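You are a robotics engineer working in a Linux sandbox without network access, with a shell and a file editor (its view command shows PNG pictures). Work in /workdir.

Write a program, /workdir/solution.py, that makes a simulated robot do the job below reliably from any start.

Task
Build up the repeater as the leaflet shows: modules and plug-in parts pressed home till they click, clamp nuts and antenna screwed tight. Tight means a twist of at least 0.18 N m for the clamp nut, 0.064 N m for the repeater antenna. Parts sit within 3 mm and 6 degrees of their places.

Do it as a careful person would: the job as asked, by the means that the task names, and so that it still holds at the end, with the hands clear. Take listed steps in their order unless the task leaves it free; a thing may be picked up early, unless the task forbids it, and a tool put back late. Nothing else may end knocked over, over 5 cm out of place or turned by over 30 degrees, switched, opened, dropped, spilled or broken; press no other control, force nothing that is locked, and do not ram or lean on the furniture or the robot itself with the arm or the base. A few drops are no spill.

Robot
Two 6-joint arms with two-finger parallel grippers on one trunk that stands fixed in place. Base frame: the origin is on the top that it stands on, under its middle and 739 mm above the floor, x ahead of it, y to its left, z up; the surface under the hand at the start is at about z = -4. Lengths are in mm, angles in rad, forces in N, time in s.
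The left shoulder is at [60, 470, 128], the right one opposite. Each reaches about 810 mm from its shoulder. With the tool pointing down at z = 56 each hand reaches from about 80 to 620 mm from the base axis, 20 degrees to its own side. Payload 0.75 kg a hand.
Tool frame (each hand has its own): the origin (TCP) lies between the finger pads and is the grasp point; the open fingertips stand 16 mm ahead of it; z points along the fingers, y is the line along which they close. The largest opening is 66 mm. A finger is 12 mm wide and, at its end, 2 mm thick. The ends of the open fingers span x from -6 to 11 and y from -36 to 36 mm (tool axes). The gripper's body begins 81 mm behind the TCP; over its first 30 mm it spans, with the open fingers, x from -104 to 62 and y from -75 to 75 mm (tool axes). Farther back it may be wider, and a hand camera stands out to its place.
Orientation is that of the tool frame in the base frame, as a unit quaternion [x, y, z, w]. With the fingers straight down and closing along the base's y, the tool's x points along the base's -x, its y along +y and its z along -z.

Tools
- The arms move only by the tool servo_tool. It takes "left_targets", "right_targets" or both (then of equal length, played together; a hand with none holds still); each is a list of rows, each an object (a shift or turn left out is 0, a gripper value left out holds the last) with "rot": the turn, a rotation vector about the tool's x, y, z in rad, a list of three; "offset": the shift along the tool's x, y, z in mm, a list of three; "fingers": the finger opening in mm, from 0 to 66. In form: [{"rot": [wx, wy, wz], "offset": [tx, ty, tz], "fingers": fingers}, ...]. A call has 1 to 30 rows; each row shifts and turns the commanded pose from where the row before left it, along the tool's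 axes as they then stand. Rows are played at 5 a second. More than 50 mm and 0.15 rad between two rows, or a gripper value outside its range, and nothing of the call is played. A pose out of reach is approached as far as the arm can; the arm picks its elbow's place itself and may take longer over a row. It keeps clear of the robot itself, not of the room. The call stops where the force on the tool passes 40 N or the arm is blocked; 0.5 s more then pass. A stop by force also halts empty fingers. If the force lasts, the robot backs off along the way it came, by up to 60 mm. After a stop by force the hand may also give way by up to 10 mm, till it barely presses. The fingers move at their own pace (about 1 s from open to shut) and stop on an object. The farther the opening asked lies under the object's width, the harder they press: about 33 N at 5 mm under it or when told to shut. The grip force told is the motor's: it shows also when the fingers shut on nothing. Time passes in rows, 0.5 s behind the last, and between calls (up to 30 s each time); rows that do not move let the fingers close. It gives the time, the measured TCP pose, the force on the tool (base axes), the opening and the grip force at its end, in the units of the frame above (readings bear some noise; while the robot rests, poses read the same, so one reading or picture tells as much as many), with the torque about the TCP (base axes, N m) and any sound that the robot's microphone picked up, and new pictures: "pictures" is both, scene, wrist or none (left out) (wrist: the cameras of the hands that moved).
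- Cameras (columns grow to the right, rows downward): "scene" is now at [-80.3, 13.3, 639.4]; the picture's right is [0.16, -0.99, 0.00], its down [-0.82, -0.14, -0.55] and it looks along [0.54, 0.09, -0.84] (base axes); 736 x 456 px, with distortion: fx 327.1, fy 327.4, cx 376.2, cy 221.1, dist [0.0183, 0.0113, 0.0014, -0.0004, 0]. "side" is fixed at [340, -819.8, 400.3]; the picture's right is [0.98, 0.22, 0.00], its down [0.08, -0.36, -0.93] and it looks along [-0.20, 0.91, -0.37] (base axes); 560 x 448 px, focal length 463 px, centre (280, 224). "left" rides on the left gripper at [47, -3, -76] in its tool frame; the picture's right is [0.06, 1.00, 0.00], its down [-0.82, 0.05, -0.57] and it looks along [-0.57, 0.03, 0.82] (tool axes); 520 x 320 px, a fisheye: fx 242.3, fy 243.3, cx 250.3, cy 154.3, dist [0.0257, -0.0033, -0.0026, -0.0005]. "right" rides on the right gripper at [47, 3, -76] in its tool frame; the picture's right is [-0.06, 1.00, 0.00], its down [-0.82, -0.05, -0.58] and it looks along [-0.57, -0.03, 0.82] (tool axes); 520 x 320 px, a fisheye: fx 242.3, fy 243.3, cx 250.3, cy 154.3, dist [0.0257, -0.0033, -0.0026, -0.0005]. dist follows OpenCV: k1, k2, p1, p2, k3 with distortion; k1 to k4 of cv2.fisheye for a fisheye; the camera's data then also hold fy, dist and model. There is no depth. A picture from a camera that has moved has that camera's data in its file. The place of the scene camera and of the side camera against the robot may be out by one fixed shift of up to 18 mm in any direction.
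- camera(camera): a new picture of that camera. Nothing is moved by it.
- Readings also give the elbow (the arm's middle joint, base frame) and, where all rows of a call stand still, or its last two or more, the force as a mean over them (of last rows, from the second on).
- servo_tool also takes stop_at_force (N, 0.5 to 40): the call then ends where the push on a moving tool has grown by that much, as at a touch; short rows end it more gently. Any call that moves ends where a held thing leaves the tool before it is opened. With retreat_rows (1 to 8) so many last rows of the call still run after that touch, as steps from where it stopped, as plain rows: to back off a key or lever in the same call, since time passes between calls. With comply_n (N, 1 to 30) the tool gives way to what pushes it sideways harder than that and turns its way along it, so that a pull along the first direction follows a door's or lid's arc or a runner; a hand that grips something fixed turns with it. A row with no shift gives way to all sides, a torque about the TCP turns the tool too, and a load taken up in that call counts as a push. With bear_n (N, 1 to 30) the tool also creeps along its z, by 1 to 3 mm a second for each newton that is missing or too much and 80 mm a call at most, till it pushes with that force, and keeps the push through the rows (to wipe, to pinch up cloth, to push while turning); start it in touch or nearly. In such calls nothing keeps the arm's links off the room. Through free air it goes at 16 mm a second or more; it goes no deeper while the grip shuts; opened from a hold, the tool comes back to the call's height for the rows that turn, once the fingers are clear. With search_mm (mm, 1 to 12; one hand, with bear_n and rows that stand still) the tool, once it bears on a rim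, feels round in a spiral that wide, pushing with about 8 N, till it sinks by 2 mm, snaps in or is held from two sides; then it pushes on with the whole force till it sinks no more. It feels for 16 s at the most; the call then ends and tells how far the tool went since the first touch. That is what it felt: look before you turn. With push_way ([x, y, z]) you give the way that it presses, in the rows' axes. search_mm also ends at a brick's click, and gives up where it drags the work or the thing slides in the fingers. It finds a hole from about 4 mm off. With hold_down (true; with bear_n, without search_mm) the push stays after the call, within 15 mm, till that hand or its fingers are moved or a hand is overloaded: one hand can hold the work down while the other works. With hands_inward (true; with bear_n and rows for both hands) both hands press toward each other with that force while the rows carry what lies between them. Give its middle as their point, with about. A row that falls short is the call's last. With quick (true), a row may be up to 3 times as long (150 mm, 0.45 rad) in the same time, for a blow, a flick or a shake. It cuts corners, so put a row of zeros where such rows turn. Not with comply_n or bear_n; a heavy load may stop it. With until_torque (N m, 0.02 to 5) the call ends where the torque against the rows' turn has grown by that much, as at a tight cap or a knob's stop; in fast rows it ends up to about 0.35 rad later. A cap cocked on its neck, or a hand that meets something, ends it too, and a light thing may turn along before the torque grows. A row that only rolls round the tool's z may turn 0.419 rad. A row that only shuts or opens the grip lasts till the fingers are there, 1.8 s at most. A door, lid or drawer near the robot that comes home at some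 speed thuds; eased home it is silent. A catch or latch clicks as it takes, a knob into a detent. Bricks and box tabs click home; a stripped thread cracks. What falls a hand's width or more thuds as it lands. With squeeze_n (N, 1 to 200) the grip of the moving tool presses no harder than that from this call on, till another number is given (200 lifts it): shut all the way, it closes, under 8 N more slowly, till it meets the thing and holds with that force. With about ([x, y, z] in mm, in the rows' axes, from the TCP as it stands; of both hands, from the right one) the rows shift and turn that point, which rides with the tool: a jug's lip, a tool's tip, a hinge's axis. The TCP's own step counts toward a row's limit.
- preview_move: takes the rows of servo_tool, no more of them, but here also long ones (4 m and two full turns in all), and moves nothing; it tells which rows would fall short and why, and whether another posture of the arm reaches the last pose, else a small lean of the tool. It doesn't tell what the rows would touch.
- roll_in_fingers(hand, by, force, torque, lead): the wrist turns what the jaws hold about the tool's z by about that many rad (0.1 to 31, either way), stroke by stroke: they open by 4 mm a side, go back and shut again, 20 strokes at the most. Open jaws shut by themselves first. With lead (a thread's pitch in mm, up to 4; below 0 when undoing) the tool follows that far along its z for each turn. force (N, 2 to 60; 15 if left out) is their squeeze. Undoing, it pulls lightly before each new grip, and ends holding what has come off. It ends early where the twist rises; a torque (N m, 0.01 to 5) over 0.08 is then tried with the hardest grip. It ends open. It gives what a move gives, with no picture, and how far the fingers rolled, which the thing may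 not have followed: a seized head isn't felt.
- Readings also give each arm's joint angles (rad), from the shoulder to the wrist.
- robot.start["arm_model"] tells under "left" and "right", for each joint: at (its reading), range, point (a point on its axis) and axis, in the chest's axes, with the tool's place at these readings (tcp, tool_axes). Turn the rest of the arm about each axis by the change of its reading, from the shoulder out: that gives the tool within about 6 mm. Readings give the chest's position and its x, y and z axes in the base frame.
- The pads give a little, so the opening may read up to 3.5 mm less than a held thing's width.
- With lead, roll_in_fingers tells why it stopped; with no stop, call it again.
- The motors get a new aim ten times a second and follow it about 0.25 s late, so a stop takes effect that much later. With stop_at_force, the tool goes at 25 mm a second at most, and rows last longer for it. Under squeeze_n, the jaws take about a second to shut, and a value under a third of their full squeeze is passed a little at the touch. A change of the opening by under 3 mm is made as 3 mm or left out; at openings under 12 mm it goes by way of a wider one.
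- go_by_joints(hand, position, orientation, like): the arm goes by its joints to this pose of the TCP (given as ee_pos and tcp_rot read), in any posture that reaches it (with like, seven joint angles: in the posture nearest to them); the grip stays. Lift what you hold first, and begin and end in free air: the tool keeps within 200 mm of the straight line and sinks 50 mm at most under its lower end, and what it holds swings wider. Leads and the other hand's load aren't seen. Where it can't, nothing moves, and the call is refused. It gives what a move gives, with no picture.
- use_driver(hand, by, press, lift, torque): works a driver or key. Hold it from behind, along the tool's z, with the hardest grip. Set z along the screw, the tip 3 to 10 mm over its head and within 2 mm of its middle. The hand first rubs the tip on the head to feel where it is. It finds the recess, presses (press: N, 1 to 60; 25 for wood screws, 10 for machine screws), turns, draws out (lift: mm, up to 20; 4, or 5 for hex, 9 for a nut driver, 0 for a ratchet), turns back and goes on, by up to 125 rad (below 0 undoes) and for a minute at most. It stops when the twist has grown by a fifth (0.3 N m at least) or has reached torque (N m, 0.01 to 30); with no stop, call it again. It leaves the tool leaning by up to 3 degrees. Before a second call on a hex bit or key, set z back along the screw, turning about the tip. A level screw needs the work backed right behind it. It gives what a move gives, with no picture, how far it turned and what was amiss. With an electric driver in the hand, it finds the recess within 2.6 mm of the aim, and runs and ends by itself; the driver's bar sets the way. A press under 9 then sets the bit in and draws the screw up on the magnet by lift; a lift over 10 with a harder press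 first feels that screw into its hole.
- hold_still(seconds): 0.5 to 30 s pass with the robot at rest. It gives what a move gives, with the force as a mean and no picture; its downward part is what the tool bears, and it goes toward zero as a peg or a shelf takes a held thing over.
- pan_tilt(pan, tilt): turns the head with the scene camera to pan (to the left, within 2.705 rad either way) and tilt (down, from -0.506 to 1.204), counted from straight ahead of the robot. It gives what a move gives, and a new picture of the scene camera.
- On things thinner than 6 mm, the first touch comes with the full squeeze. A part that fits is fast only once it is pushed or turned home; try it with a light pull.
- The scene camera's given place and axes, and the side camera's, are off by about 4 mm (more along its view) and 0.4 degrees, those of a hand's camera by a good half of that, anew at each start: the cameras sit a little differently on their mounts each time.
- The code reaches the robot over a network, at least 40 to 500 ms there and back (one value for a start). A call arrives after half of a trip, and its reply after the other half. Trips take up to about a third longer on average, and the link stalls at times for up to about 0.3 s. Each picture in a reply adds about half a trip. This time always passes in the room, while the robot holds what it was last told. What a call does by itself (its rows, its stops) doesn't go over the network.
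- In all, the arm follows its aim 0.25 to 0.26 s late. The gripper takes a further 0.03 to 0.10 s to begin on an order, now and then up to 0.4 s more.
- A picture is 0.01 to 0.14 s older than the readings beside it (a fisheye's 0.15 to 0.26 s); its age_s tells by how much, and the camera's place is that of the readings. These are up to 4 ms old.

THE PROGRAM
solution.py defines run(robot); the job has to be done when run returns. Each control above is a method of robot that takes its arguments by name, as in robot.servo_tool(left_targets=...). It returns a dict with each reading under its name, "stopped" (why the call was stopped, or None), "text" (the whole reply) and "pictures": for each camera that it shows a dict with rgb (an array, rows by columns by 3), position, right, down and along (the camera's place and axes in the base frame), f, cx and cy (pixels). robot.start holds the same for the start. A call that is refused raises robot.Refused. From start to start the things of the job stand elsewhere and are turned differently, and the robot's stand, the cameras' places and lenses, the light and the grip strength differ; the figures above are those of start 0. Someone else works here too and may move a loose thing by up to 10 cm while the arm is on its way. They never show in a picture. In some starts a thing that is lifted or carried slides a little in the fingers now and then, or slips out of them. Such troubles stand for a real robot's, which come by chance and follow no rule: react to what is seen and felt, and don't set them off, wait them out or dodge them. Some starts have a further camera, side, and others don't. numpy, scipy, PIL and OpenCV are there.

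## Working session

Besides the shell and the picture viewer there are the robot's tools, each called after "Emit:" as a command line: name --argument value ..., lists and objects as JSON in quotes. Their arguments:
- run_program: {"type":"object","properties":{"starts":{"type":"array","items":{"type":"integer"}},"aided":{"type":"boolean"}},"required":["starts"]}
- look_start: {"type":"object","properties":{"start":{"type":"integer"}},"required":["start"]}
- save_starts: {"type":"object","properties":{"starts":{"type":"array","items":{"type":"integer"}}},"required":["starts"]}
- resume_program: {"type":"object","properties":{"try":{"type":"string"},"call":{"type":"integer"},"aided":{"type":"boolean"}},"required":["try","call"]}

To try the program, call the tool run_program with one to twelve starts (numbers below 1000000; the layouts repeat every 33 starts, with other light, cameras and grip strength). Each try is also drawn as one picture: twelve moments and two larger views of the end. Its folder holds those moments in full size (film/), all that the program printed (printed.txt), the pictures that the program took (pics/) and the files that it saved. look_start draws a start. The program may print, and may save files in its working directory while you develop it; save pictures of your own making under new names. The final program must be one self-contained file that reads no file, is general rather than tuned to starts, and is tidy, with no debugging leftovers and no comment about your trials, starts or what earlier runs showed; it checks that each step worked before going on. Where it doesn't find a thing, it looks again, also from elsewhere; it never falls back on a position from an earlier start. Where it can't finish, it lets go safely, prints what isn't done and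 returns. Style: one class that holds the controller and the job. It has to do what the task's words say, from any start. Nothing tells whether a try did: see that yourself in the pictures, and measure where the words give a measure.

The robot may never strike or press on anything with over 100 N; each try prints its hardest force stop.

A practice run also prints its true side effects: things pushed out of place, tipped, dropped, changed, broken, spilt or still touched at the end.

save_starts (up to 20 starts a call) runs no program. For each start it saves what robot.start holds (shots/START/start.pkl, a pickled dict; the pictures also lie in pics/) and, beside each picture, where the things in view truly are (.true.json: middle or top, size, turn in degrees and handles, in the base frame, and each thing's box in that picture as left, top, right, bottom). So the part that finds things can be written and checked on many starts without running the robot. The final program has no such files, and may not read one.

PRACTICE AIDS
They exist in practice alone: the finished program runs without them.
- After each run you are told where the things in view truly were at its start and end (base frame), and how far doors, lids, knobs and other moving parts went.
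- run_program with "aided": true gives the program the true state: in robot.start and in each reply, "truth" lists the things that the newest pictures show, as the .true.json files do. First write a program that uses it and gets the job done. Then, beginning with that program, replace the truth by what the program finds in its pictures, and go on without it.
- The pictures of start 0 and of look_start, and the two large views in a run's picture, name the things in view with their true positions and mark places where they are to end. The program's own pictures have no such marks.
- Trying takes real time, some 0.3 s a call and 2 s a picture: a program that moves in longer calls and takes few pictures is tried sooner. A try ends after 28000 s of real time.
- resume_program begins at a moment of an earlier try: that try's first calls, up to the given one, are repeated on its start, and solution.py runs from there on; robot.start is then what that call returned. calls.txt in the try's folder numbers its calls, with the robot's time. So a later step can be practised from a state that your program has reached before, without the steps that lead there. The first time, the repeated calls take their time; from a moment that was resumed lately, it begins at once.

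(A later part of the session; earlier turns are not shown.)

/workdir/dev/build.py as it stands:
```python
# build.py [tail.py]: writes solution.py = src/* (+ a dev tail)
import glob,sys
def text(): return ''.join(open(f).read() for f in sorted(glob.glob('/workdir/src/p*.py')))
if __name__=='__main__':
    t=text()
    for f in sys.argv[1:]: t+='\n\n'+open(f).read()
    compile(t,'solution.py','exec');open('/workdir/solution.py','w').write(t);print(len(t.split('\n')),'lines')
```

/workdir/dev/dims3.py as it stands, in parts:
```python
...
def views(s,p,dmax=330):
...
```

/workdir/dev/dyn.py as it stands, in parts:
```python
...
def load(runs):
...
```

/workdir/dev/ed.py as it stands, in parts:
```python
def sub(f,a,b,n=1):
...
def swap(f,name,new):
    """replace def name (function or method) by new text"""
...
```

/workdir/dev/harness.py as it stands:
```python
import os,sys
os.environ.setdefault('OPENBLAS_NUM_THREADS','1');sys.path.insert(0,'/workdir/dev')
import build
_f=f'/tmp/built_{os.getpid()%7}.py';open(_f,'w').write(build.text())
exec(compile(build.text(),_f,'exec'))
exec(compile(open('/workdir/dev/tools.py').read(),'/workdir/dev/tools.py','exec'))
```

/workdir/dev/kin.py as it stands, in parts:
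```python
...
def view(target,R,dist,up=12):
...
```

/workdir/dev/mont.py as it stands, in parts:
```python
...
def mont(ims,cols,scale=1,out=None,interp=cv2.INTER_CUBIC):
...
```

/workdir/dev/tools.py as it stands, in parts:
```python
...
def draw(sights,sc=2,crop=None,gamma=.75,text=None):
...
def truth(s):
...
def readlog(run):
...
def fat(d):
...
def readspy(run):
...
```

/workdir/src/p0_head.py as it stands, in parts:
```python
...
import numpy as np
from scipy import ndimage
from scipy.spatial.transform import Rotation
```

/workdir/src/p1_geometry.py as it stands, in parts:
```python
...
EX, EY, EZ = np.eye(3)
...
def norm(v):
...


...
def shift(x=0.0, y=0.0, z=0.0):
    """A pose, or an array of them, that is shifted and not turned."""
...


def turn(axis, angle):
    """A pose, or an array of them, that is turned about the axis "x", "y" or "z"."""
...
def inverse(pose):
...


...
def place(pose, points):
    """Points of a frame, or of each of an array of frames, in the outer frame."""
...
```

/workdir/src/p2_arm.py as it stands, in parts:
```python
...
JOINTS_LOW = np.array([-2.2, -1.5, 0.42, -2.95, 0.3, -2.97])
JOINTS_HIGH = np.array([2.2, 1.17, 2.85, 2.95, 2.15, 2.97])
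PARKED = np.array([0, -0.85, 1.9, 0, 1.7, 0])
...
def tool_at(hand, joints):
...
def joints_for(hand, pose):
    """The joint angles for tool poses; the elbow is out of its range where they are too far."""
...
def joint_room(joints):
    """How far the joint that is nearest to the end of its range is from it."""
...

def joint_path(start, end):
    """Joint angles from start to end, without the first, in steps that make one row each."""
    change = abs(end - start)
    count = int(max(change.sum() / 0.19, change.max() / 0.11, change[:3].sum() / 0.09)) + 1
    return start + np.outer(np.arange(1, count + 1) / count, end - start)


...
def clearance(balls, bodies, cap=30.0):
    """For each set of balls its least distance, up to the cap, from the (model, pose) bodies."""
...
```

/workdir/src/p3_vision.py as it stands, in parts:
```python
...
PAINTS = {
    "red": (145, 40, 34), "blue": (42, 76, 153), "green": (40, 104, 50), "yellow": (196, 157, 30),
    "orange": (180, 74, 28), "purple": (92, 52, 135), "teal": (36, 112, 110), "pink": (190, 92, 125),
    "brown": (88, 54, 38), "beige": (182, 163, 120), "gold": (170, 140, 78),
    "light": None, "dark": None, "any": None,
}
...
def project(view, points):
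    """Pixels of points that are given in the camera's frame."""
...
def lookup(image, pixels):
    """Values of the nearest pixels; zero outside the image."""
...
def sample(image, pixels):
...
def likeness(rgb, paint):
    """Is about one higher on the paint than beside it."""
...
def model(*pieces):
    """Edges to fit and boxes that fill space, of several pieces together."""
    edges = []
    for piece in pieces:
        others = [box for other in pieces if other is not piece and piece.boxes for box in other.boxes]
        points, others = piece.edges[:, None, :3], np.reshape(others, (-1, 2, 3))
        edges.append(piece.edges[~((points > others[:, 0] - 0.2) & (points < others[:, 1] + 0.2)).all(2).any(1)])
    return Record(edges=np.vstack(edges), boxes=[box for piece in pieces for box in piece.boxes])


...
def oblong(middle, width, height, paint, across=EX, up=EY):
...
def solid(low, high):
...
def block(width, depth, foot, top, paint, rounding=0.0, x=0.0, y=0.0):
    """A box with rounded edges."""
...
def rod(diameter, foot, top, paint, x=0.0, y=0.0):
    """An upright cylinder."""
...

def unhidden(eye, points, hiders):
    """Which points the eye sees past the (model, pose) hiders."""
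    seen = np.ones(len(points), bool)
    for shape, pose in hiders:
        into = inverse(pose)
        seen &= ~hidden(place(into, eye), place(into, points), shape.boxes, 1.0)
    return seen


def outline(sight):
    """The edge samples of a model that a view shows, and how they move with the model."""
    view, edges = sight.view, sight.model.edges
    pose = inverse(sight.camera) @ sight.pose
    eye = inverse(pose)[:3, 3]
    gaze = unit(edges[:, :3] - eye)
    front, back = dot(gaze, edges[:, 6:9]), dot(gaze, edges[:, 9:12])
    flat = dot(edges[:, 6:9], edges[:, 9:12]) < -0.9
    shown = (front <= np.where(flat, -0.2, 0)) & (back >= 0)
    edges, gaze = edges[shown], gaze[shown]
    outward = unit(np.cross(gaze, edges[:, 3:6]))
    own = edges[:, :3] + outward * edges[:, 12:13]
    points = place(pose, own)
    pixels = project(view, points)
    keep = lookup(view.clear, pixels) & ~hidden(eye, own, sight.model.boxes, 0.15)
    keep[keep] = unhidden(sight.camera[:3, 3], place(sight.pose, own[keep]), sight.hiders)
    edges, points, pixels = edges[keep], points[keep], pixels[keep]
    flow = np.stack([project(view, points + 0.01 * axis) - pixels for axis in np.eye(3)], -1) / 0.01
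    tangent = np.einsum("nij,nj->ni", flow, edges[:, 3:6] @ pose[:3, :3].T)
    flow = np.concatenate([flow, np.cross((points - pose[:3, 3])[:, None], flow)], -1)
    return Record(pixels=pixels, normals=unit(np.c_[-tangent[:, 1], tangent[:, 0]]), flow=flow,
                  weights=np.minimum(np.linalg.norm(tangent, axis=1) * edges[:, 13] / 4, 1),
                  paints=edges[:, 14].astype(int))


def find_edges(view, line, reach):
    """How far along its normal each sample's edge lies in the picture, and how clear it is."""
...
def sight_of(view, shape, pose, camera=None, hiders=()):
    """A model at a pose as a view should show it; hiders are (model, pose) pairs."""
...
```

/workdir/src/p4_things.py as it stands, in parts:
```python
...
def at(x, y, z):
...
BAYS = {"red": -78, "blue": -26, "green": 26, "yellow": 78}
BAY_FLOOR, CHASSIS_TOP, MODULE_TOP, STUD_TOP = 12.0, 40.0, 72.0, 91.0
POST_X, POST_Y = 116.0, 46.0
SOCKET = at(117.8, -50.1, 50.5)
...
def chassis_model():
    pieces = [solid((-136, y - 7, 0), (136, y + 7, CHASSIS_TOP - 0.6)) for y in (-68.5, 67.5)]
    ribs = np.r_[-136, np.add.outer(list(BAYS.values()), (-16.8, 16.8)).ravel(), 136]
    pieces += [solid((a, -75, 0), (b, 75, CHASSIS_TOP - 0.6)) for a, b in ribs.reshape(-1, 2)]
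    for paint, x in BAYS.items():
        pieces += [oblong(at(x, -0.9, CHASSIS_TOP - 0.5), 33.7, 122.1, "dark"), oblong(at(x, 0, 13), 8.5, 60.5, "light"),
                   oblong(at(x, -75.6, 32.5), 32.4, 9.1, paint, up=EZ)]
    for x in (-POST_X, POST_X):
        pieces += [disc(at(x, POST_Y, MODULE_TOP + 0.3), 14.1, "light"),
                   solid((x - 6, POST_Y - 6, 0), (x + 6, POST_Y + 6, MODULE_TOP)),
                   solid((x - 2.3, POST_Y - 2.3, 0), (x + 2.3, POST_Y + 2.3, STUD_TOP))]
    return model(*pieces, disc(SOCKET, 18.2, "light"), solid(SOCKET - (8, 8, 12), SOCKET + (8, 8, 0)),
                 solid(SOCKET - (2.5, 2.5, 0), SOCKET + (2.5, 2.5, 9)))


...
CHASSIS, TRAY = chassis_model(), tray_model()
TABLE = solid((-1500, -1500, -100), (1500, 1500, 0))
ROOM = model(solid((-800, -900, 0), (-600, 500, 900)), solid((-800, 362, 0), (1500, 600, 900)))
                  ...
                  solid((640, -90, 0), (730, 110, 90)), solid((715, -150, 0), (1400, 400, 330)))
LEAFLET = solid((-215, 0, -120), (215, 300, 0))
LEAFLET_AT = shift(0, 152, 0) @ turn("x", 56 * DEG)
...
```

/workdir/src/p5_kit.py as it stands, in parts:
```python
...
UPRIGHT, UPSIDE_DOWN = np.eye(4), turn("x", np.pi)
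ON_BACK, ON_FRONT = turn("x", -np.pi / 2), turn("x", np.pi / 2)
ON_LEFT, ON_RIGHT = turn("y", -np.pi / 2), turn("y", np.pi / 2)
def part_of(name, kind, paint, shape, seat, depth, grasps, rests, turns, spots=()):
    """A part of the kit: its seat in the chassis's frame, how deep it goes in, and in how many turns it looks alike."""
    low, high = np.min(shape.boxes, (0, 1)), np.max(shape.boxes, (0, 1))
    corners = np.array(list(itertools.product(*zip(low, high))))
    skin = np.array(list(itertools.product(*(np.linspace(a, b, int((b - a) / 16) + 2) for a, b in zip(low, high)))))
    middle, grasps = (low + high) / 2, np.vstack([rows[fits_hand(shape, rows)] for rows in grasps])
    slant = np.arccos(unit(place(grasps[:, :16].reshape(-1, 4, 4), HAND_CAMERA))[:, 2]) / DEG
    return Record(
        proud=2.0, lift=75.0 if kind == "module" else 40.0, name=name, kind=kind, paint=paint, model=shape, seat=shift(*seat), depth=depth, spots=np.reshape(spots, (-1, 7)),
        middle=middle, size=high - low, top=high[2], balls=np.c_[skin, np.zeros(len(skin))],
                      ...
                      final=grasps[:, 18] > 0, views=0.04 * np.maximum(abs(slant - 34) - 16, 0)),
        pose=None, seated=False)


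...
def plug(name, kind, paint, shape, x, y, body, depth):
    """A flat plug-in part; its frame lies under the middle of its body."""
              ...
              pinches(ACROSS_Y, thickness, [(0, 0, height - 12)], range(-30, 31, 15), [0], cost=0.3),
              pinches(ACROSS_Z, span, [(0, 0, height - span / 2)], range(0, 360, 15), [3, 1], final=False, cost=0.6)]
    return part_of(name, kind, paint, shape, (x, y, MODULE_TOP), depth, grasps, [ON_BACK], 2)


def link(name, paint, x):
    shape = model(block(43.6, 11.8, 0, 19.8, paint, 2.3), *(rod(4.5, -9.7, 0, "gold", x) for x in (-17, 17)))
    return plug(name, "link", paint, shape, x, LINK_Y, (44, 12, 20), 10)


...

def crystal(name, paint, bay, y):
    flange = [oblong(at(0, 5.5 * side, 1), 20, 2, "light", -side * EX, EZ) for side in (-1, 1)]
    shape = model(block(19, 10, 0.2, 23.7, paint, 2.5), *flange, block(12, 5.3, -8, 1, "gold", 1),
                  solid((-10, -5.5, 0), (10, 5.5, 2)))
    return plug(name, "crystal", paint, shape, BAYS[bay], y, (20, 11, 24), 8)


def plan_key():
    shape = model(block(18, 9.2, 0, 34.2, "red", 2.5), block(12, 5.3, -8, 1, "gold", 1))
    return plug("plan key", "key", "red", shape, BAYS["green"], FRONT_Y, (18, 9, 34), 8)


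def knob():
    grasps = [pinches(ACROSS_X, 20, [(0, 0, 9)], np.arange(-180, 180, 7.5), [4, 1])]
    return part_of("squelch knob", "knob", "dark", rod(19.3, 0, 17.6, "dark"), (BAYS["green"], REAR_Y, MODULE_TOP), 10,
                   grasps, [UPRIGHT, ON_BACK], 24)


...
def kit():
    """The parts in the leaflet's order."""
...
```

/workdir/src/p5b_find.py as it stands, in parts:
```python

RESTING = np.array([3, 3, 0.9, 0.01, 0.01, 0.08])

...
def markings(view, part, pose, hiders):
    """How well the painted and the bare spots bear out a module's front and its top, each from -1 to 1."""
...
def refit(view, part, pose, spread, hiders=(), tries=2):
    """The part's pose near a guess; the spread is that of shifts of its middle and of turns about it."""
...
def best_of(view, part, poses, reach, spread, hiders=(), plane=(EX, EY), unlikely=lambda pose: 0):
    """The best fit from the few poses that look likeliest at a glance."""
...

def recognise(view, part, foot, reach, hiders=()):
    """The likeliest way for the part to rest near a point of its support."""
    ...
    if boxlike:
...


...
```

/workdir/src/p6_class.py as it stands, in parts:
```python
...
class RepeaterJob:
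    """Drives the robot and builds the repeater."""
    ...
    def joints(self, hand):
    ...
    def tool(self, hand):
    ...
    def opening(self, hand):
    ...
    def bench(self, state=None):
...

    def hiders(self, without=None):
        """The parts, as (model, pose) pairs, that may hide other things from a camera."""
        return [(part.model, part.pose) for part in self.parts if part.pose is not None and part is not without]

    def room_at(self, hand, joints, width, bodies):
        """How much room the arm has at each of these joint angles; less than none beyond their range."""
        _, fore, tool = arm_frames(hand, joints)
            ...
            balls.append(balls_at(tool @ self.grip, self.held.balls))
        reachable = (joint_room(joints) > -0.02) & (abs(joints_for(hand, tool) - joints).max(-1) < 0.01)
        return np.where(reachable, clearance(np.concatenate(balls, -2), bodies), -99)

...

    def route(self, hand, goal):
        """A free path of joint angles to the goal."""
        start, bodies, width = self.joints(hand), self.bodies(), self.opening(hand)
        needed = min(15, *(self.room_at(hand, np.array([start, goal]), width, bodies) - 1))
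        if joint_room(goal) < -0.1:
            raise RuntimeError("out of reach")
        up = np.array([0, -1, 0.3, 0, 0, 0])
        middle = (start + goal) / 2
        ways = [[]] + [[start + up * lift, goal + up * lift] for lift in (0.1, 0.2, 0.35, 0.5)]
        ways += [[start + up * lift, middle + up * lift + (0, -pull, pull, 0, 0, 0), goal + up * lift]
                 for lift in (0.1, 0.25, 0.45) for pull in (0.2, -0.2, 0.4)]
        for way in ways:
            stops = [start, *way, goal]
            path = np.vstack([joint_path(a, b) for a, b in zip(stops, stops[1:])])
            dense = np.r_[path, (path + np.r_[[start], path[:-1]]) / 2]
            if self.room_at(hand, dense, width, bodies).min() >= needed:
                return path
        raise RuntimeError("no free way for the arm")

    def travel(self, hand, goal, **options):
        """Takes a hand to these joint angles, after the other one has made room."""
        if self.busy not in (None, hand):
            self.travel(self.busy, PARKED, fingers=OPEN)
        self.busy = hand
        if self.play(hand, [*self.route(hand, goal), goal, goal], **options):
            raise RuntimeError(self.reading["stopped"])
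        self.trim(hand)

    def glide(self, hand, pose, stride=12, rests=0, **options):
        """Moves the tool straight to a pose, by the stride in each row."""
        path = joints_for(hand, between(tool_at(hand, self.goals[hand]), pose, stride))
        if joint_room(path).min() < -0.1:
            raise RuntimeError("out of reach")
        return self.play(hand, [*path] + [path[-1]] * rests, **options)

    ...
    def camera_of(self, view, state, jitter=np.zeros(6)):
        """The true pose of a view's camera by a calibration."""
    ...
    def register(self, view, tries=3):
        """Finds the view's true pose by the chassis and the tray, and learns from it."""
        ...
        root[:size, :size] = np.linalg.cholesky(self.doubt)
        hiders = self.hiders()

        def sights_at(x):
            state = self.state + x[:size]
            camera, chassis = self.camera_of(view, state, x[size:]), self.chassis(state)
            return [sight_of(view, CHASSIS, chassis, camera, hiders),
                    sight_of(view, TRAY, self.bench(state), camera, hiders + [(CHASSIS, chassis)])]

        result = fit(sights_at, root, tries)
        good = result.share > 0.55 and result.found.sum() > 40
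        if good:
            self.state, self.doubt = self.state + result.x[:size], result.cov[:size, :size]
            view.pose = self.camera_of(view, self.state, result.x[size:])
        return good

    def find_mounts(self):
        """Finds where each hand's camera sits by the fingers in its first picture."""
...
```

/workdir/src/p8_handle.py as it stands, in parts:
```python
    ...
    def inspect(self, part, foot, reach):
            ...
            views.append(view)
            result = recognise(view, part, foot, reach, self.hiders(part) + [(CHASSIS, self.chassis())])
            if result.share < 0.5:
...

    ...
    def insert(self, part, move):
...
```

View /workdir/v/a.png

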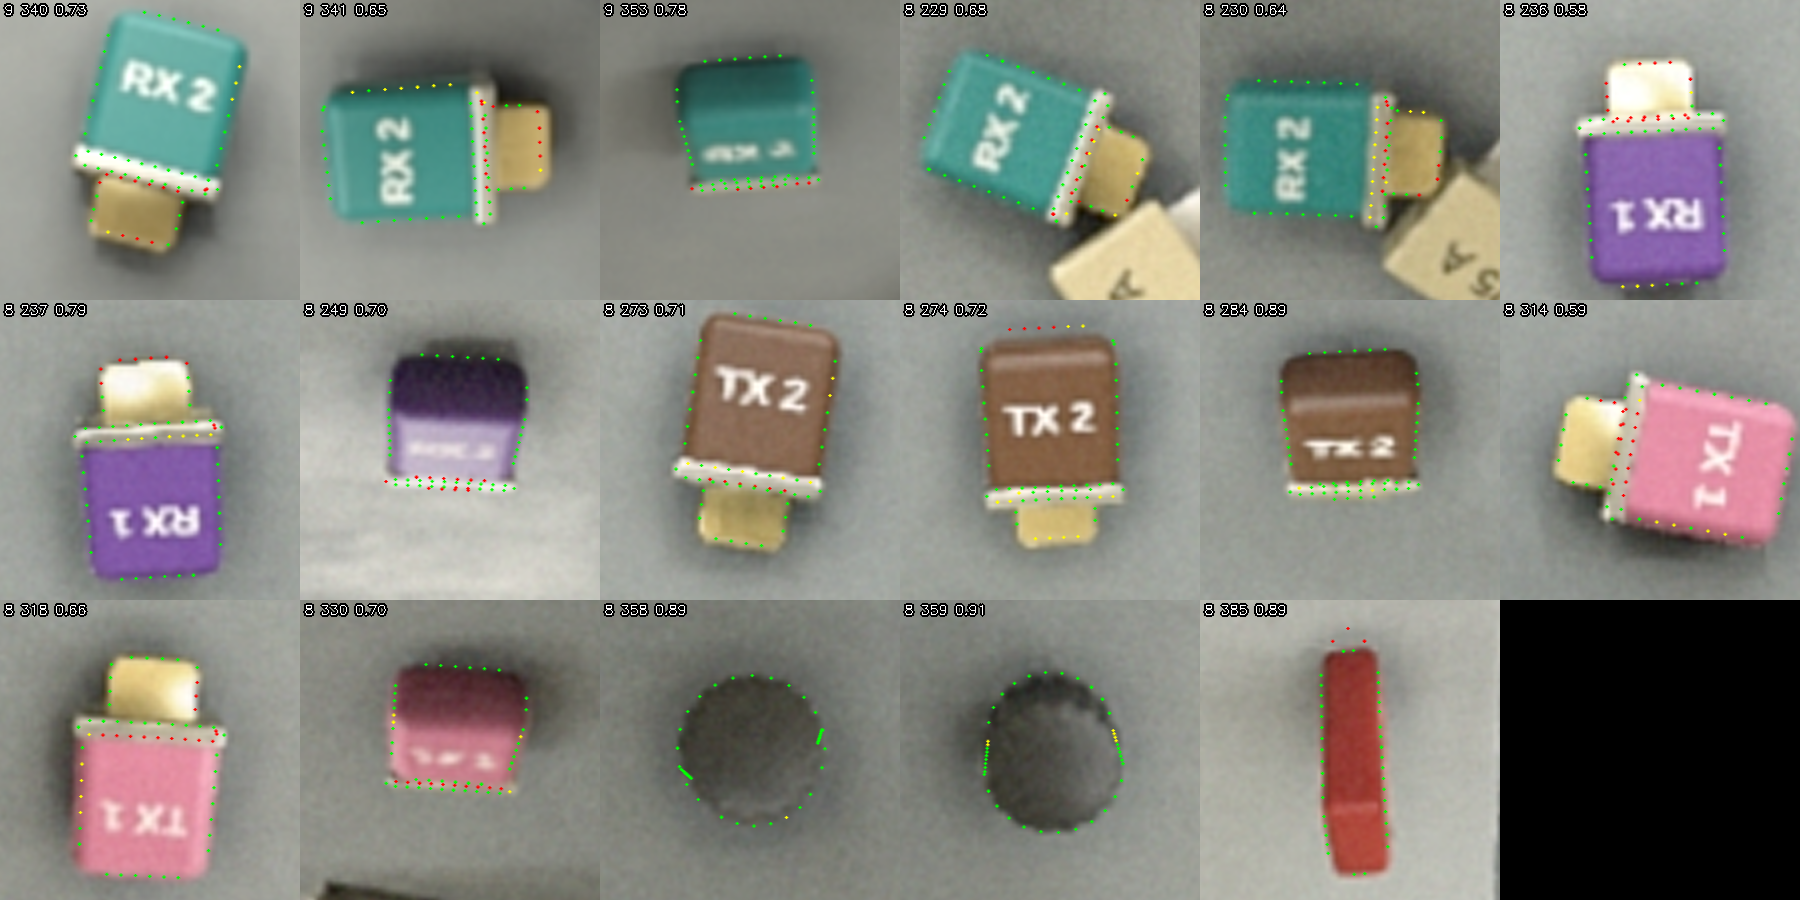

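```bash
cd /workdir && cat > dev/dims4.py <<'E'
from harness import *
print([(t['name'][:12],t['size']) for t in truth(0) if t['name'][:4] in('oran','teal','blad','plan','sque','clam')])
K={p.name:p for p in kit()};D=[]
for run in ('012_start9','012_start8','012_start2'):
    for tag,n,k in readspy(run):
        if tag in('rec','pick'):
            v=fat(k['view']);v.lenient=True;D.append((K[k['name']],v,k['out'],[2,2,.6,.01,.01,.03]))
for run,n,name,d,T,g,sh in pickle.load(open('/workdir/dev/held.pkl','rb')):
    v=fat(d);v.lenient=True;D.append((K[name],v,T@g,[1,1,1,.01,.01,.01]))
def cry(paint,w,t,h,r,fw,ft,f0,f1,bw,bt,bl,br):
    return model(block(w,t,-1,h,paint,r),*[oblong(at(0,ft/2*s,(f0+f1)/2),fw,f1-f0,'light',-s*EX,EZ) for s in(-1,1)],block(bw,bt,-bl,1,'gold',br),solid((-fw/2,-ft/2,f0),(fw/2,ft/2,f1)))
def fus(paint,w,t,h,r,bw,bt,bl,br): return model(block(w,t,0,h,paint,r),block(bw,bt,-bl,br,'light',br))
def lin(paint,w,t,h,r,d,l): return model(block(w,t,0,h,paint,r),*(rod(d,-l,0,'gold',x) for x in(-17,17)))
for kind,f,x in (('crystal',cry,[20,11,24,2.5,21,12,0,2,12,5.3,8,1.5]),('fuse',fus,[25.8,9,19.9,1,20.3,3.7,8,1.5]),('link',lin,[43.6,11.8,19.8,2.3,4.5,9.7])):
    x=np.array(x,float);data=[d for d in D if d[0].kind==kind][:26]
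    def score(x):
        s=[]
        for p,v,T,sp in data:
            q=Record(model=f(p.paint,*x),middle=p.middle);r=refit(v,q,T,np.array(sp),(),0);l=outline(sight_of(v,q.model,r.pose));g,c=find_edges(v,l,np.full(len(l.pixels),2.5))
            s.append((l.weights*c/(1+(g/.6)**2)).sum()/l.weights.sum()-.004*r.strain**2)
        return np.mean(s)
    b=score(x);print(kind,len(data),b)
    for st in (.5,.25):
        for i in range(len(x)):
            for sg in (1,-1):
                y=x.copy();y[i]+=sg*st;s=score(y)
                if s>b+.0005:x,b=y,s;break
        print(x,round(b,3))
E
time python dev/dims4.py
```

```text
[('clamp bar', [256.0, 16.0, 10.0]), ('orange link ', [44.0, 12.0, 30.0]), ('teal channel', [20.0, 11.0, 32.0]), ('blade fuse', [26.0, 9.0, 28.0]), ('blade fuse', [26.0, 9.0, 28.0]), ('plan key', [18.0, 9.0, 42.0]), ('squelch knob', [20.0, 20.0, 18.0])]
crystal 26 0.4974544055469637
[19.5 10.5 23.5  2.5 20.5 11.5 -0.5  2.5 12.   5.8  8.5  1.5] 0.649
[19.5  10.25 23.25  2.5  20.75 11.5  -0.5   2.5  12.    5.8   8.5   1.5 ] 0.665
fuse 20 0.7453602479566742
[25.8  9.  19.9  1.  20.3  3.7  8.   1.5] 0.745
[25.8   9.   19.9   1.   20.55  3.7   8.    1.5 ] 0.747
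link 26 0.7390974421874935
[44.1 11.8 19.8  2.3  4.   9.7] 0.765
[43.85 11.55 19.8   2.3   4.    9.7 ] 0.776
real	0m24.594s
user	0m23.840s
sys	0m0.706s
```

```bash
cd /workdir && python - <<'E'
import sys;sys.path.insert(0,'dev')
from ed import *
swap('p5','crystal','''
def crystal(name, paint, bay, y):
    flange = [oblong(at(0, 5.7 * side, 1), 20.7, 2.9, "light", -side * EX, EZ) for side in (-1, 1)]
    shape = model(block(19.5, 10.3, -0.5, 23.4, paint, 2.5), *flange, block(12, 5.7, -8.4, 1, "gold", 1.5),
                  solid((-10, -5.5, 0), (10, 5.5, 2)))
    return plug(name, "crystal", paint, shape, BAYS[bay], y, (20, 11, 24), 8)
''')
sub('p5','block(43.6, 11.8, 0, 19.8, paint, 2.3), *(rod(4.5,','block(43.8, 11.7, 0, 19.8, paint, 2.3), *(rod(4.2,')
sub('p5','block(12, 5.3, -8, 1, "gold", 1))\n    return plug("plan','block(12, 5.7, -8.4, 1, "gold", 1.5))\n    return plug("plan')
sub('p5','final=False, cost=0.6)]','final=False, cost=1.5)]')
swap('p3','hidden','''
def hidden(eye, points, boxes, margin, inside):
    """Which points have a box, grown by the margin, between them and the eye, or else lie inside one if that counts."""
    way = 1 / (eye - points + 1e-9).T
    result = np.zeros(len(points), bool)
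    for low, high in boxes:
        near, far = (low - margin - points).T * way, (high + margin - points).T * way
        enter, leave = np.maximum.reduce(list(np.minimum(near, far))), np.minimum.reduce(list(np.maximum(near, far)))
        result |= (enter < leave) & ((leave if inside else enter) > 0) & (enter < 1)
    return result
''')
swap('p3','unhidden','''
def unhidden(eye, points, hiders):
    """Which points the eye sees past the (model, pose) hiders."""
    seen = np.ones(len(points), bool)
    if not len(points):
        return seen
    middle = points.mean(0)
    way, breadth = eye - middle, norm(points - middle).max()
    for shape, pose in hiders:
        offset = pose[:3, 3] - middle
        if norm(offset - way * np.clip(offset @ way / (way @ way), 0, 1)) < breadth + shape.radius:
            into = inverse(pose)
            seen &= ~hidden(place(into, eye), place(into, points), shape.boxes, 1.0, True)
    return seen
''')
sub('p3','sight.model.boxes, 0.15)','sight.model.boxes, 0.15, False)')
sub('p3','''    return Record(edges=np.vstack(edges), boxes=[box for piece in pieces for box in piece.boxes])
''','''    boxes = [box for piece in pieces for box in piece.boxes]
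    return Record(edges=np.vstack(edges), boxes=boxes, radius=norm(np.abs(boxes).max(1)).max() + 2)
''')
sub('p4','TABLE = solid((-1500, -1500, -100), (1500, 1500, 0))','TABLE = model(solid((-1500, -1500, -100), (1500, 1500, 0)))')
sub('p4','LEAFLET = solid((-215, 0, -120), (215, 300, 0))','LEAFLET = model(solid((-215, 0, -120), (215, 300, 0)))')
sub('p4','''solid(SOCKET - (2.5, 2.5, 0), SOCKET + (2.5, 2.5, 9)))''','''solid(SOCKET - (2.5, 2.5, 0), SOCKET + (2.5, 2.5, 9)), solid((-136, -75, 0), (136, 75, BAY_FLOOR - 0.5)))''')
swap('p6','route','''
    def route(self, hand, goal):
        """The shortest free path of joint angles to the goal, by way of some postures around the straight one."""
        if joint_room(goal) < -0.1:
            raise RuntimeError("out of reach")
        ends, bodies, width = np.array([self.joints(hand), goal]), self.bodies(), self.opening(hand)
        tools, rooms = tool_at(hand, ends), self.room_at(hand, ends, width, bodies)

        def free(start, end):
            dense = np.linspace(start, end, 2 * len(joint_path(start, end)) + 1)
            away = norm(tool_at(hand, dense)[:, None, :3, 3] - tools[:, :3, 3])
            return (self.room_at(hand, dense, width, bodies) >= np.minimum((rooms - 1.5 + 0.15 * away).min(1), 15)).all()

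        scatter = np.random.default_rng(0).random((3, 150, 6))
        near = ends[0] + scatter[0] * (goal - ends[0]) + scatter[1] - 0.5 + scatter[2, :, :1] * (0, -0.7, 0, 0, 0, 0)
        near = np.vstack([joints_for(hand, shift(z=z) @ tools) for z in (40, 90, 160)] + [PARKED, near])
        near = np.clip(near, JOINTS_LOW, JOINTS_HIGH)
        stops = np.r_[ends, near[self.room_at(hand, near, width, bodies) > 8]]
        lengths, tested = rows_for(stops[:, None] - stops) + 3, set()
        for _ in range(400):
            before, way = csgraph.dijkstra(lengths, indices=1, return_predecessors=True)[1], [0]
            if before[0] < 0:
                break
            while way[-1] != 1:
                way.append(before[way[-1]])
            legs = list(zip(way, way[1:]))
            blocked = [(a, b) for a, b in legs if (a, b) not in tested and not free(stops[a], stops[b])]
            if not blocked:
                return np.vstack([[*joint_path(stops[a], stops[b]), stops[b]] for a, b in legs])
            tested.update(legs)
            for a, b in blocked:
                lengths[a, b] = lengths[b, a] = 0
        raise RuntimeError("no free way for the arm")
''')
swap('p2','joint_path','''
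def rows_for(change):
    """How many rows a change of the joint angles takes."""
    change = abs(change)
    return np.maximum.reduce([change.sum(-1) / 0.19, change.max(-1) / 0.11, change[..., :3].sum(-1) / 0.09])


def joint_path(start, end):
    """Joint angles from start to end, without the first, in steps that make one row each."""
    return np.linspace(start, end, int(rows_for(end - start)) + 2)[1:]
''')
sub('p0','from scipy import ndimage\n','from scipy import ndimage\nfrom scipy.sparse import csgraph\n')
sub('p6','reachable = (joint_room(joints) > -0.02) &','reachable = (joint_room(joints) > -0.13) &')
sub('p6','[*self.route(hand, goal), goal, goal]','[*self.route(hand, goal), goal]')
sub('p6','''        hiders = self.hiders()

        def sights_at(x):
            state = self.state + x[:size]
            camera, chassis = self.camera_of(view, state, x[size:]), self.chassis(state)
            return [sight_of(view, CHASSIS, chassis, camera, hiders),
                    sight_of(view, TRAY, self.bench(state), camera, hiders + [(CHASSIS, chassis)])]
''','''        hiders = self.hiders()
        modules = [(part, self.hiders(part)) for part in self.parts if part.seated and part.kind == "module"]

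        def sights_at(x):
            state = self.state + x[:size]
            camera, chassis = self.camera_of(view, state, x[size:]), self.chassis(state)
            return [sight_of(view, CHASSIS, chassis, camera, hiders[1:]),
                    sight_of(view, TRAY, self.bench(state), camera, hiders[:1] + hiders[2:]),
                    *(sight_of(view, part.model, chassis @ part.seat, camera, others) for part, others in modules)]
''')
sub('p6','''            view.pose = self.camera_of(view, self.state, result.x[size:])
        return good''','''            view.pose = self.camera_of(view, self.state, result.x[size:])
            for part in self.parts:
                part.pose = self.chassis() @ part.seat if part.seated else part.pose
        return good''')
swap('p6','hiders','''
    def hiders(self, without=None):
        """What may hide things from a camera, as (model, pose) pairs."""
        return [(CHASSIS, self.chassis()), (TRAY, self.bench())] + [
            (part.model, part.pose) for part in self.parts if part.pose is not None and part is not without]
''')
sub('p8',' + [(CHASSIS, self.chassis())]','',0)
E
cat > dev/t9.py <<'E'
from harness import *
for run,n,name in (('012_start0',61,'receiver module'),('012_start8',52,'receiver module'),('012_start2',197,'black link')):
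    L=[r for _,kw,r in readlog(run) if 'refused' not in r];j=RepeaterJob(Record(start=L[0]))
    tag,_,k=[e for e in readspy(run) if e[1]<=n][-1];j.state=k['state'];j.reading=L[n];h=k['view']['hand']
    for p,(a,b) in zip(j.parts,k['parts']):p.pose,p.seated=a,b
    p=[p for p in j.parts if p.name==name][0]
    if n!=52:j.held=p;j.grip=inverse(j.tool(h))@k['out']
    print(j.joints(h),j.room_at(h,j.joints(h)[None],j.opening(h),j.bodies()))
    for g in (PARKED,joints_for(h,shift(300,200*(1 if h=='left' else -1),120)@turn('y',np.pi)),joints_for(h,shift(100,200*(1 if h=='left' else -1),90)@turn('z',2)@turn('y',np.pi+.7))):
        t=time.time()
        try:P=j.route(h,g);print(len(P),len(joint_path(j.joints(h),g)),j.room_at(h,P,60,j.bodies()).min(),time.time()-t)
        except RuntimeError as e:print(e,time.time()-t)
E
python dev/t9.py
```

```text
[-1.11 -0.11  2.33 -0.64  1.31  2.29] [30.]
31 30 30.0 0.01407623291015625
31 29 -8.930115607524927 0.02333855628967285
25 22 15.490122001190553 0.02534961700439453
[-1.1   0.25  1.97 -0.05  1.79 -0.05] [14.55]
27 26 19.04806284841448 0.009742021560668945
12 11 23.202823159300575 0.01120305061340332
36 33 -7.113635227329638 0.02152228355407715
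[ 0.4  -0.16  2.36 -0.14  0.97 -1.27] [15.82]
21 20 15.496552178194653 0.01007533073425293
21 20 17.711987478886815 0.01242685317993164
28 24 6.702068240658953 0.025211095809936523
```

```bash
cd /workdir && python - <<'E'
import sys;sys.path.insert(0,'dev')
from ed import *
swap('p5b','recognise','''
def recognise(view, part, feet, reach, hiders=(), guesses=()):
    """The likeliest way for the part to rest near one of some points on its supports."""
    boxlike, poses = part.kind == "module", list(guesses)
    for foot, rest in itertools.product(feet, part.rests[::1 + boxlike] + part.stands):
        turns = 2 if boxlike else len(part.twins) if abs(rest[2, 2]) > 0.9 else 1
        poses += list(shift(*foot) @ turn("z", np.arange(0, 6.28 / turns, min(0.27, 12 / part.size.max()))) @ rest)

    def unlikely(pose):
        return 0.15 * (max(pose[2, :3] @ rest[2, :3] for rest in part.rests) < 0.7)

    best = best_of(view, part, poses, reach, RESTING, hiders, unlikely=unlikely)
    if best.share < 0.75:
        leaning = refit(view, part, best.pose, LEANING, hiders, 3)
        best = leaning if leaning.share > best.share + 0.15 else best
    if boxlike:
        flips = [best.pose @ shift(z=30) @ turn(axis, np.pi) @ shift(z=-30) for axis in "xyz"]
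        results = [best] + [refit(view, part, flip, RESTING, hiders, 0) for flip in flips]
        best = max(results, key=lambda result: result.share + 0.15 * markings(view, part, result.pose, hiders).sum())
    best.sure = not boxlike or markings(view, part, best.pose, hiders).min() > 0.45
    return best


def on_top(points, supports):
    """The points, raised or lowered to the highest of the (model, pose) supports at each."""
    level = np.full(points.shape[:-1], -np.inf)
    for shape, pose in supports:
        x, y, _ = np.moveaxis(place(inverse(pose), points), -1, 0)
        for low, high in shape.boxes:
            over = (x > low[0]) & (x < high[0]) & (y > low[1]) & (y < high[1])
            level[over] = np.maximum(level[over], pose[2, 3] + high[2])
    return np.concatenate([points[..., :2], level[..., None]], -1)


def drape(view, ground, hiders):
    """The view's colours on a grid of points, and how much each of them counts."""
    points = place(inverse(view.pose), ground)
    pixels = project(view, points)
    seen = lookup(view.clear, pixels) & (points[..., 2] > 0)
    seen[seen] = unhidden(view.pose[:3, 3], ground[seen], hiders)
    steepness = (view.pose[2, 3] - ground[..., 2]) / norm(points)
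    return sample(view.soft, pixels), np.float32(seen * np.maximum(steepness - 0.3, 0) * (300 / norm(points)) ** 2)


def paint_map(drapes, ground, paint):
    """How much each point of the grid stands out in the paint from its surroundings at the same height."""
    total, tiers = 0, np.digitize(ground[..., 2] - ground[..., 2].min(), [5, 15, 30, 60])
    for colours, weights in drapes:
        level = np.float32(likeness(colours, paint))
        for tier in np.unique(tiers) if PAINTS[paint] is None or paint in ("beige", "brown") else ():
            some = np.float32((tiers == tier) & (weights > 0))
            level -= some * cv2.blur(level * some, (31, 31)) / (cv2.blur(some, (31, 31)) + 1e-6)
        total += weights * np.clip(level, 0, 1.5)
    return total / (sum(weights for _, weights in drapes) + 0.01)


def blobs(image, part, count):
    """The cells of a paint map in which the part's footprint stands out most."""
    width, length = np.sort(part.size)[1:] / 2 / GRID
    x, y = np.mgrid[(slice(-int(length) - 4, int(length) + 5),) * 2]
    score = np.zeros_like(image)
    for yaw in np.arange(0, np.pi, min(0.5, 0.6 * width / length)):
        out = np.maximum(abs(x * np.cos(yaw) + y * np.sin(yaw)) - length, abs(y * np.cos(yaw) - x * np.sin(yaw)) - width)
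        inner, ring = out < 0, (out > 1) & (out < 4)
        score = np.maximum(score, cv2.filter2D(image, -1, inner / inner.sum() - 0.8 * ring / ring.sum()))
    peaks = np.argwhere((score == ndimage.maximum_filter(score, int(width + length) + 1)) & (score > 0.06))
    return peaks[np.argsort(-score[tuple(peaks.T)])[:count]]
''')
sub('p5b','RESTING = np.array([3, 3, 0.9, 0.01, 0.01, 0.08])','RESTING, LEANING = np.array([3, 3, 0.9, 0.01, 0.01, 0.08]), np.array([3, 3, 2.5, 0.2, 0.2, 0.1])\nGRID = 4.0')
sub('p5','''        pose=None, seated=False)''','''        stands=[], pose=None, seated=False, sharpness=0.0)''')
sub('p5','''    return part_of(name, kind, paint, shape, (x, y, MODULE_TOP), depth, grasps, [ON_BACK], 2)
''','''    part = part_of(name, kind, paint, shape, (x, y, MODULE_TOP), depth, grasps, [ON_BACK, ON_LEFT, UPSIDE_DOWN], 2)
    part.rests, part.stands = part.rests[:1], part.rests[1:] + [UPRIGHT]
    return part
''')
open('src/p6b_search.py','w').write('''
    # ------------------------------------------------------------ finding the parts

    def supports(self):
        return [(TABLE, self.bench()), *self.hiders()[:2],
                *((part.model, part.pose) for part in self.parts if part.seated and part.kind == "module")]

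    def feet(self, part, point):
        """Points near this one at each height at which the part may rest there."""
        around = point + 0.4 * np.median(part.size) * np.array([0 * EX, EX, -EX, EY, -EY])
        levels = np.unique(on_top(around, self.supports())[:, 2])
        return [at(*point[:2], z) for z in (levels[0] + (0, BAR_REST) if part.kind == "bar" else levels)]

    def search(self, parts, views):
        """Gives each of these parts the pose that the views bear out best, or none."""
        for part in parts:
            part.pose = None
        x, y = np.meshgrid(np.arange(-600, 720, GRID), np.arange(-420, 360, GRID))
        ground = on_top(place(self.bench(), np.dstack([x, y, 0 * x])), self.supports())
        for height, group in itertools.groupby(parts, lambda part: 22 if part.size.max() > 100 else 8):
            drapes = [drape(view, ground + height * EZ, self.bodies()[1:]) for view in views]
            for part in group:
                best = 0.45
                for i, j in blobs(paint_map(drapes, ground, part.paint), part, 8):
                    point = ground[i, j] + height * EZ
                    if clearance(np.r_[point, 0][None], self.hiders()[2:]) < 2:
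                        continue
                    for k in np.argsort([-weights[i - 2:i + 3, j - 2:j + 3].sum() for _, weights in drapes])[:2]:
                        result = recognise(views[k], part, self.feet(part, point), 0.6 * height + 0.15 * np.median(part.size),
                                           self.hiders(part))
                        if result.share > best:
                            best, part.pose, part.sharpness = result.share + 0.05, result.pose, 0.0
                        if best > 0.8:
                            break
                    if best > 0.8:
                        break
''')
sub('p4','POST_X, POST_Y = 116.0, 46.0','POST_X, POST_Y, BAR_REST = 116.0, 46.0, 12.0')
E
cat > dev/t10.py <<'E'
from harness import *
ST=pickle.load(open('/workdir/dev/states.pkl','rb'));ims=[]
NM={'orange link plug':'orange link','teal channel crystal':'teal crystal','blade fuse':'rear fuse'}
c0=recognise;LOG=[]
def recognise(v,p,*a,**k):
    r=c0(v,p,*a,**k);LOG.append((p,r,v));return r
for s in map(int,sys.argv[1:]):
    st,db,mo,V,tr=pickle.load(open(f'/workdir/runs/007_start{s}/views.pkl','rb'));st=ST[s].copy();st[26]+=2
    j=RepeaterJob(Record(start=None));j.state,j.mounts,j.doubt=st,mo,db;views=[]
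    if s==9:print([t for t,d in V][:12])
    for tag,d in V[:10]:
        v=fat(d);v.lenient=False;v.pose=j.camera_of(v,st);j.register(v);views.append(v)
    t0=time.time();LOG.clear();P=[p for p in j.parts if p.kind not in('antenna',)];j.parts[-1].pose=j.bench()@shift(390,89.5,6);j.search(P,views);print('start',s,time.time()-t0)
    for p in P:
        w=p.name.split();T=[t for t in tr if w[-1] in t['name'] and (w[0] in t['name'] or w[-1]=='fuse')]
        R=[r for q,r,v in LOG if q is p];d=lambda r:min([norm(place(r.pose,p.middle)[:2]-t['centre'][:2]) for t in T] or [-1])
        if len(R)>1 or p.pose is None or d(R[0])>14 or not T:print(' ',p.name,' '.join(f'{r.share:.2f}@{d(r):.0f}'+'*'*(r.pose is p.pose) for r in R))
        for q,r,v in LOG:
            if r.pose is p.pose and (r.share<.7 or not T or d(r)>14):ims.append(draw([sight_of(v,p.model,r.pose)],3,240,text=f'{s} {p.name} {r.share:.2f}'))
mont(ims[:28],7,1,'/workdir/v/a.png')
E
python dev/t10.py 9 0 8 3
```

```text
['scene', 'survey', 'survey', 'survey', 'survey', 'power module', 'power module', 'power module', 'receiver module', 'receiver module', 'receiver module', 'receiver module']Traceback (most recent call last):
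  File "/workdir/dev/t10.py", line 13, in <module>
    t0=time.time();LOG.clear();P=[p for p in j.parts if p.kind not in('antenna',)];j.parts[-1].pose=j.bench()@shift(390,89.5,6);j.search(P,views);print('start',s,time.time()-t0)
                                                                                                                                ~~~~~~~~^^^^^^^^^
  File "/tmp/built_4.py", line 1198, in search
    result = recognise(views[k], part, self.feet(part, point), 0.6 * height + 0.15 * np.median(part.size),
                       self.hiders(part))
  File "/tmp/built_4.py", line 815, in recognise
    best = best_of(view, part, poses, reach, RESTING, hiders, unlikely=unlikely)
  File "/tmp/built_4.py", line 799, in best_of
    guesses = sorted((glance(view, part.model, pose, reach, hiders, plane) for pose in poses),
                     key=lambda guess: unlikely(guess[1]) - guess[0])
  File "/tmp/built_4.py", line 799, in <genexpr>
    guesses = sorted((glance(view, part.model, pose, reach, hiders, plane) for pose in poses),
                      ~~~~~~^^^^^^^^^^^^^^^^^^^^^^^^^^^^^^^^^^^^^^^^^^^^^^
  File "/tmp/built_4.py", line 768, in glance
    line = outline(sight_of(view, shape, pose, hiders=hiders))
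  File "/tmp/built_4.py", line 410, in outline
    keep[keep] = unhidden(sight.camera[:3, 3], place(sight.pose, own[keep]), sight.hiders)
                 ~~~~~~~~^^^^^^^^^^^^^^^^^^^^^^^^^^^^^^^^^^^^^^^^^^^^^^^^^^^^^^^^^^^^^^^^^
  File "/tmp/built_4.py", line 389, in unhidden
    if norm(offset - way * np.clip(offset @ way / (way @ way), 0, 1)) < breadth + shape.radius:
                                                                                  ^^^^^^^^^^^^
AttributeError: 'types.SimpleNamespace' object has no attribute 'radius'
```

View /workdir/v/a.png

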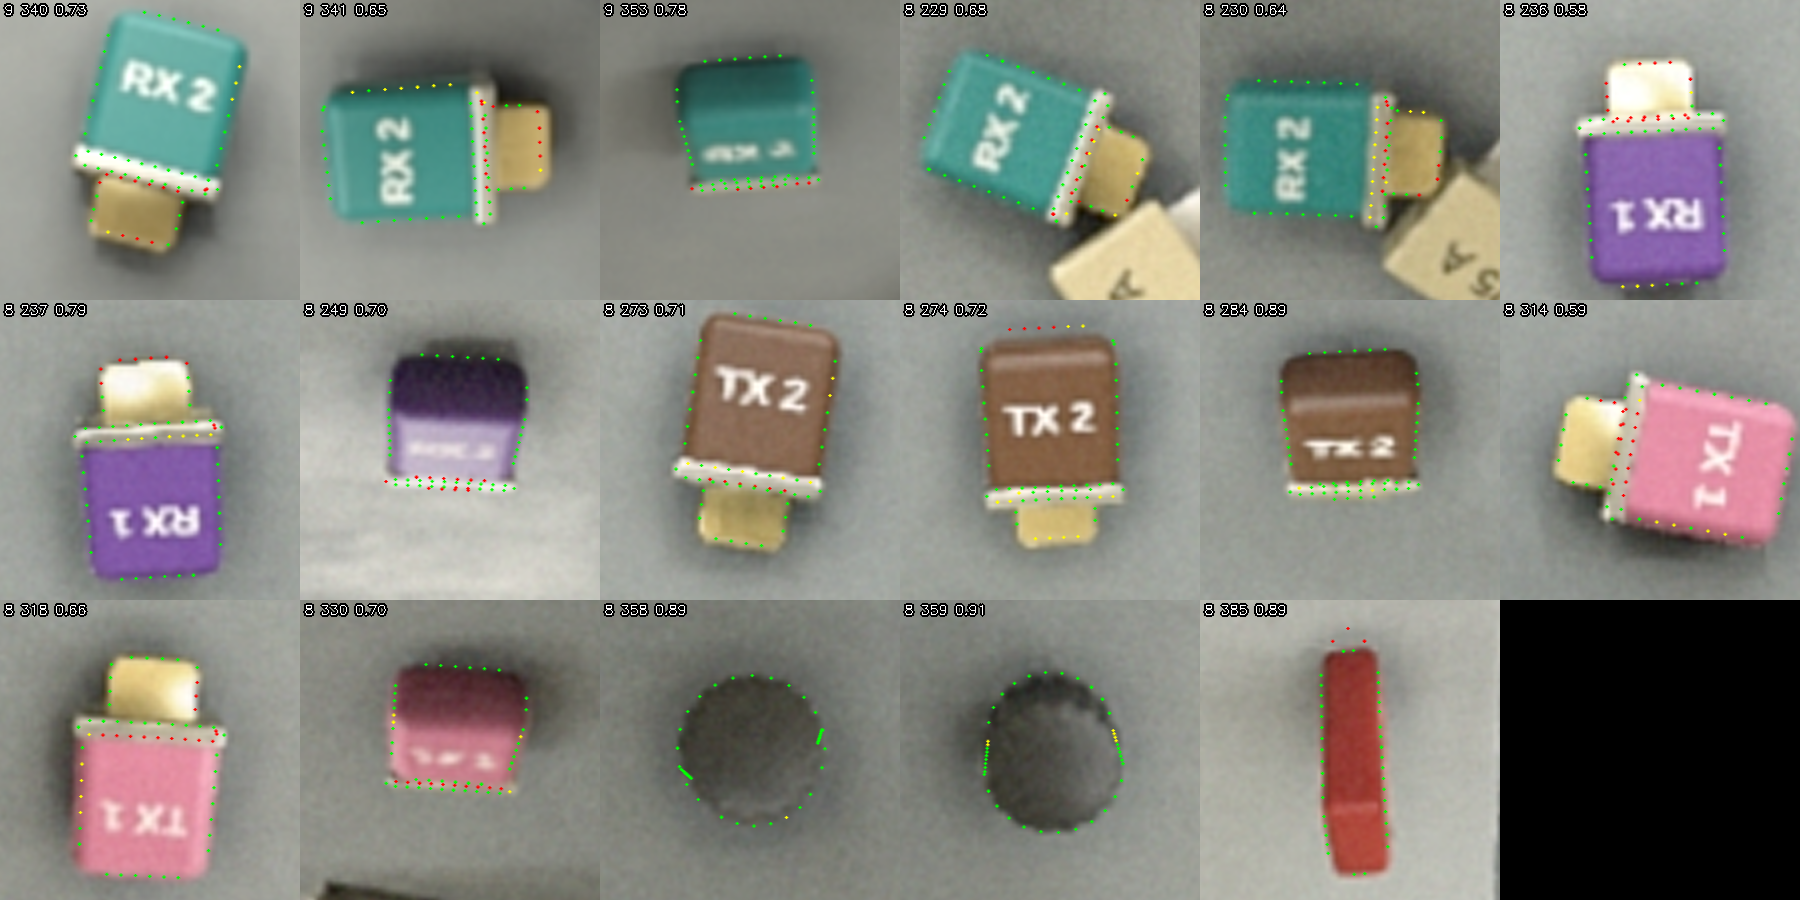

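```bash
cd /workdir && python - <<'E'
import sys;sys.path.insert(0,'dev')
from ed import *
sub('p5','"dark", rod(19.3, 0, 17.6, "dark"),','"dark", model(rod(19.3, 0, 17.6, "dark")),')
sub('dev/t10.py','for tag,d in V[:10]:',"for tag,d in [e for e in V if e[0] in('scene','survey')]:")
sub('dev/t10.py',"    if s==9:print([t for t,d in V][:12])\n","")
E
python dev/t10.py 9 0 8 3
```

```text
start 9 3.119847297668457Traceback (most recent call last):
  File "/workdir/dev/t10.py", line 16, in <module>
    if len(R)>1 or p.pose is None or d(R[0])>14 or not T:print(' ',p.name,' '.join(f'{r.share:.2f}@{d(r):.0f}'+'*'*(r.pose is p.pose) for r in R))
                                       ~^^^
IndexError: list index out of range
```

```bash
cd /workdir && sed -i 's/^for s in map/import harness;harness.recognise=recognise\nfor s in map/' dev/t10.py && python dev/t10.py 9 0 8 3
```

```text
start 9 3.1433496475219727
  power module 0.77@37*
  control module 
  left clamp nut 0.94@-1*
  right clamp nut 0.95@-1*
  rear fuse 0.65@9 0.82@4*
  plan key 0.72@8 0.84@7*
start 0 4.073958396911621
  control module 
  left clamp nut 0.40@-1 0.52@-1 0.42@-1 0.42@-1 0.38@-1 0.52@-1 0.93@-1*
  right clamp nut 0.40@-1 0.52@-1 0.42@-1 0.42@-1 0.38@-1 0.52@-1 0.48@-1 0.58@-1* 0.35@-1 0.54@-1 0.28@-1 0.33@-1 0.46@-1 0.55@-1
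  brown crystal 0.75@172 0.84@175*
  pink crystal 0.75@4* 0.71@5
  plan key 0.25@172 0.24@170 0.14@155 0.20@157 0.28@112 0.18@114 0.03@84 0.03@93
start 8 5.684649229049683
  control module 0.45@59* 0.38@38
  left clamp nut 0.95@-1*
  right clamp nut 0.36@-1 0.43@-1 0.37@-1 0.45@-1 0.50@-1 0.43@-1 0.42@-1 0.53@-1 0.46@-1 0.43@-1 0.42@-1 0.46@-1 0.93@-1*
  white link 0.73@10 0.66@10 0.71@400 0.49@393 0.74@555 0.81@544*
  teal crystal 0.64@2 0.89@4*
  purple crystal 0.66@5* 0.67@5
  brown crystal 0.74@164 0.82@168*
  pink crystal 0.70@4* 0.73@5 0.25@593 0.22@590 0.28@576 0.20@574 0.28@563 0.23@567 0.28@560 0.35@568
  plan key 0.73@749 0.34@745 0.85@8*
start 3 3.4974045753479004
  control module 
  left clamp nut 0.46@-1 0.45@-1 0.45@-1 0.57@-1 0.94@-1*
  right clamp nut 0.46@-1 0.45@-1 0.45@-1 0.57@-1 0.39@-1 0.72@-1 0.92@-1*
  teal crystal 0.66@2* 0.62@3
  pink crystal 0.54@3 0.86@11*
  squelch knob 0.59@12 0.83@5*
  plan key 0.59@758 0.53@756 0.87@3*
```

```bash
cd /workdir && cat > dev/t11.py <<'E'
from harness import *
import harness
ST=pickle.load(open('/workdir/dev/states.pkl','rb'));ims=[]
p0=paint_map;done=set()
def pm(drapes,ground,paint):
    m=p0(drapes,ground,paint)
    if paint in sys.argv[2].split(',') and (paint,len(drapes[0][0]),id(drapes)) not in done:
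        done.add((paint,len(drapes[0][0]),id(drapes)));ims.append(np.clip(m[::-1]*200,0,255).astype(np.uint8))
        if paint=='brown':ims.append((sum(c*w[...,None] for c,w in drapes)/(1e-6+sum(w for c,w in drapes))[...,None])[::-1,:,::-1].astype(np.uint8))
    return m
harness.paint_map=pm
for s in map(int,sys.argv[1].split(',')):
    st,db,mo,V,tr=pickle.load(open(f'/workdir/runs/007_start{s}/views.pkl','rb'));st=ST[s].copy();st[26]+=2
    j=RepeaterJob(Record(start=None));j.state,j.mounts,j.doubt=st,mo,db;views=[]
    for tag,d in [e for e in V if e[0] in('scene','survey')]:
        v=fat(d);v.lenient=False;v.pose=j.camera_of(v,st);j.register(v);views.append(v)
    j.parts[-1].pose=j.bench()@shift(390,89.5,6);j.search(j.parts[:-1],views)
mont(ims,3,1.8,'/workdir/v/a.png')
E
python dev/t11.py 8 green,light,brown,dark
```

```text
(no output)
```

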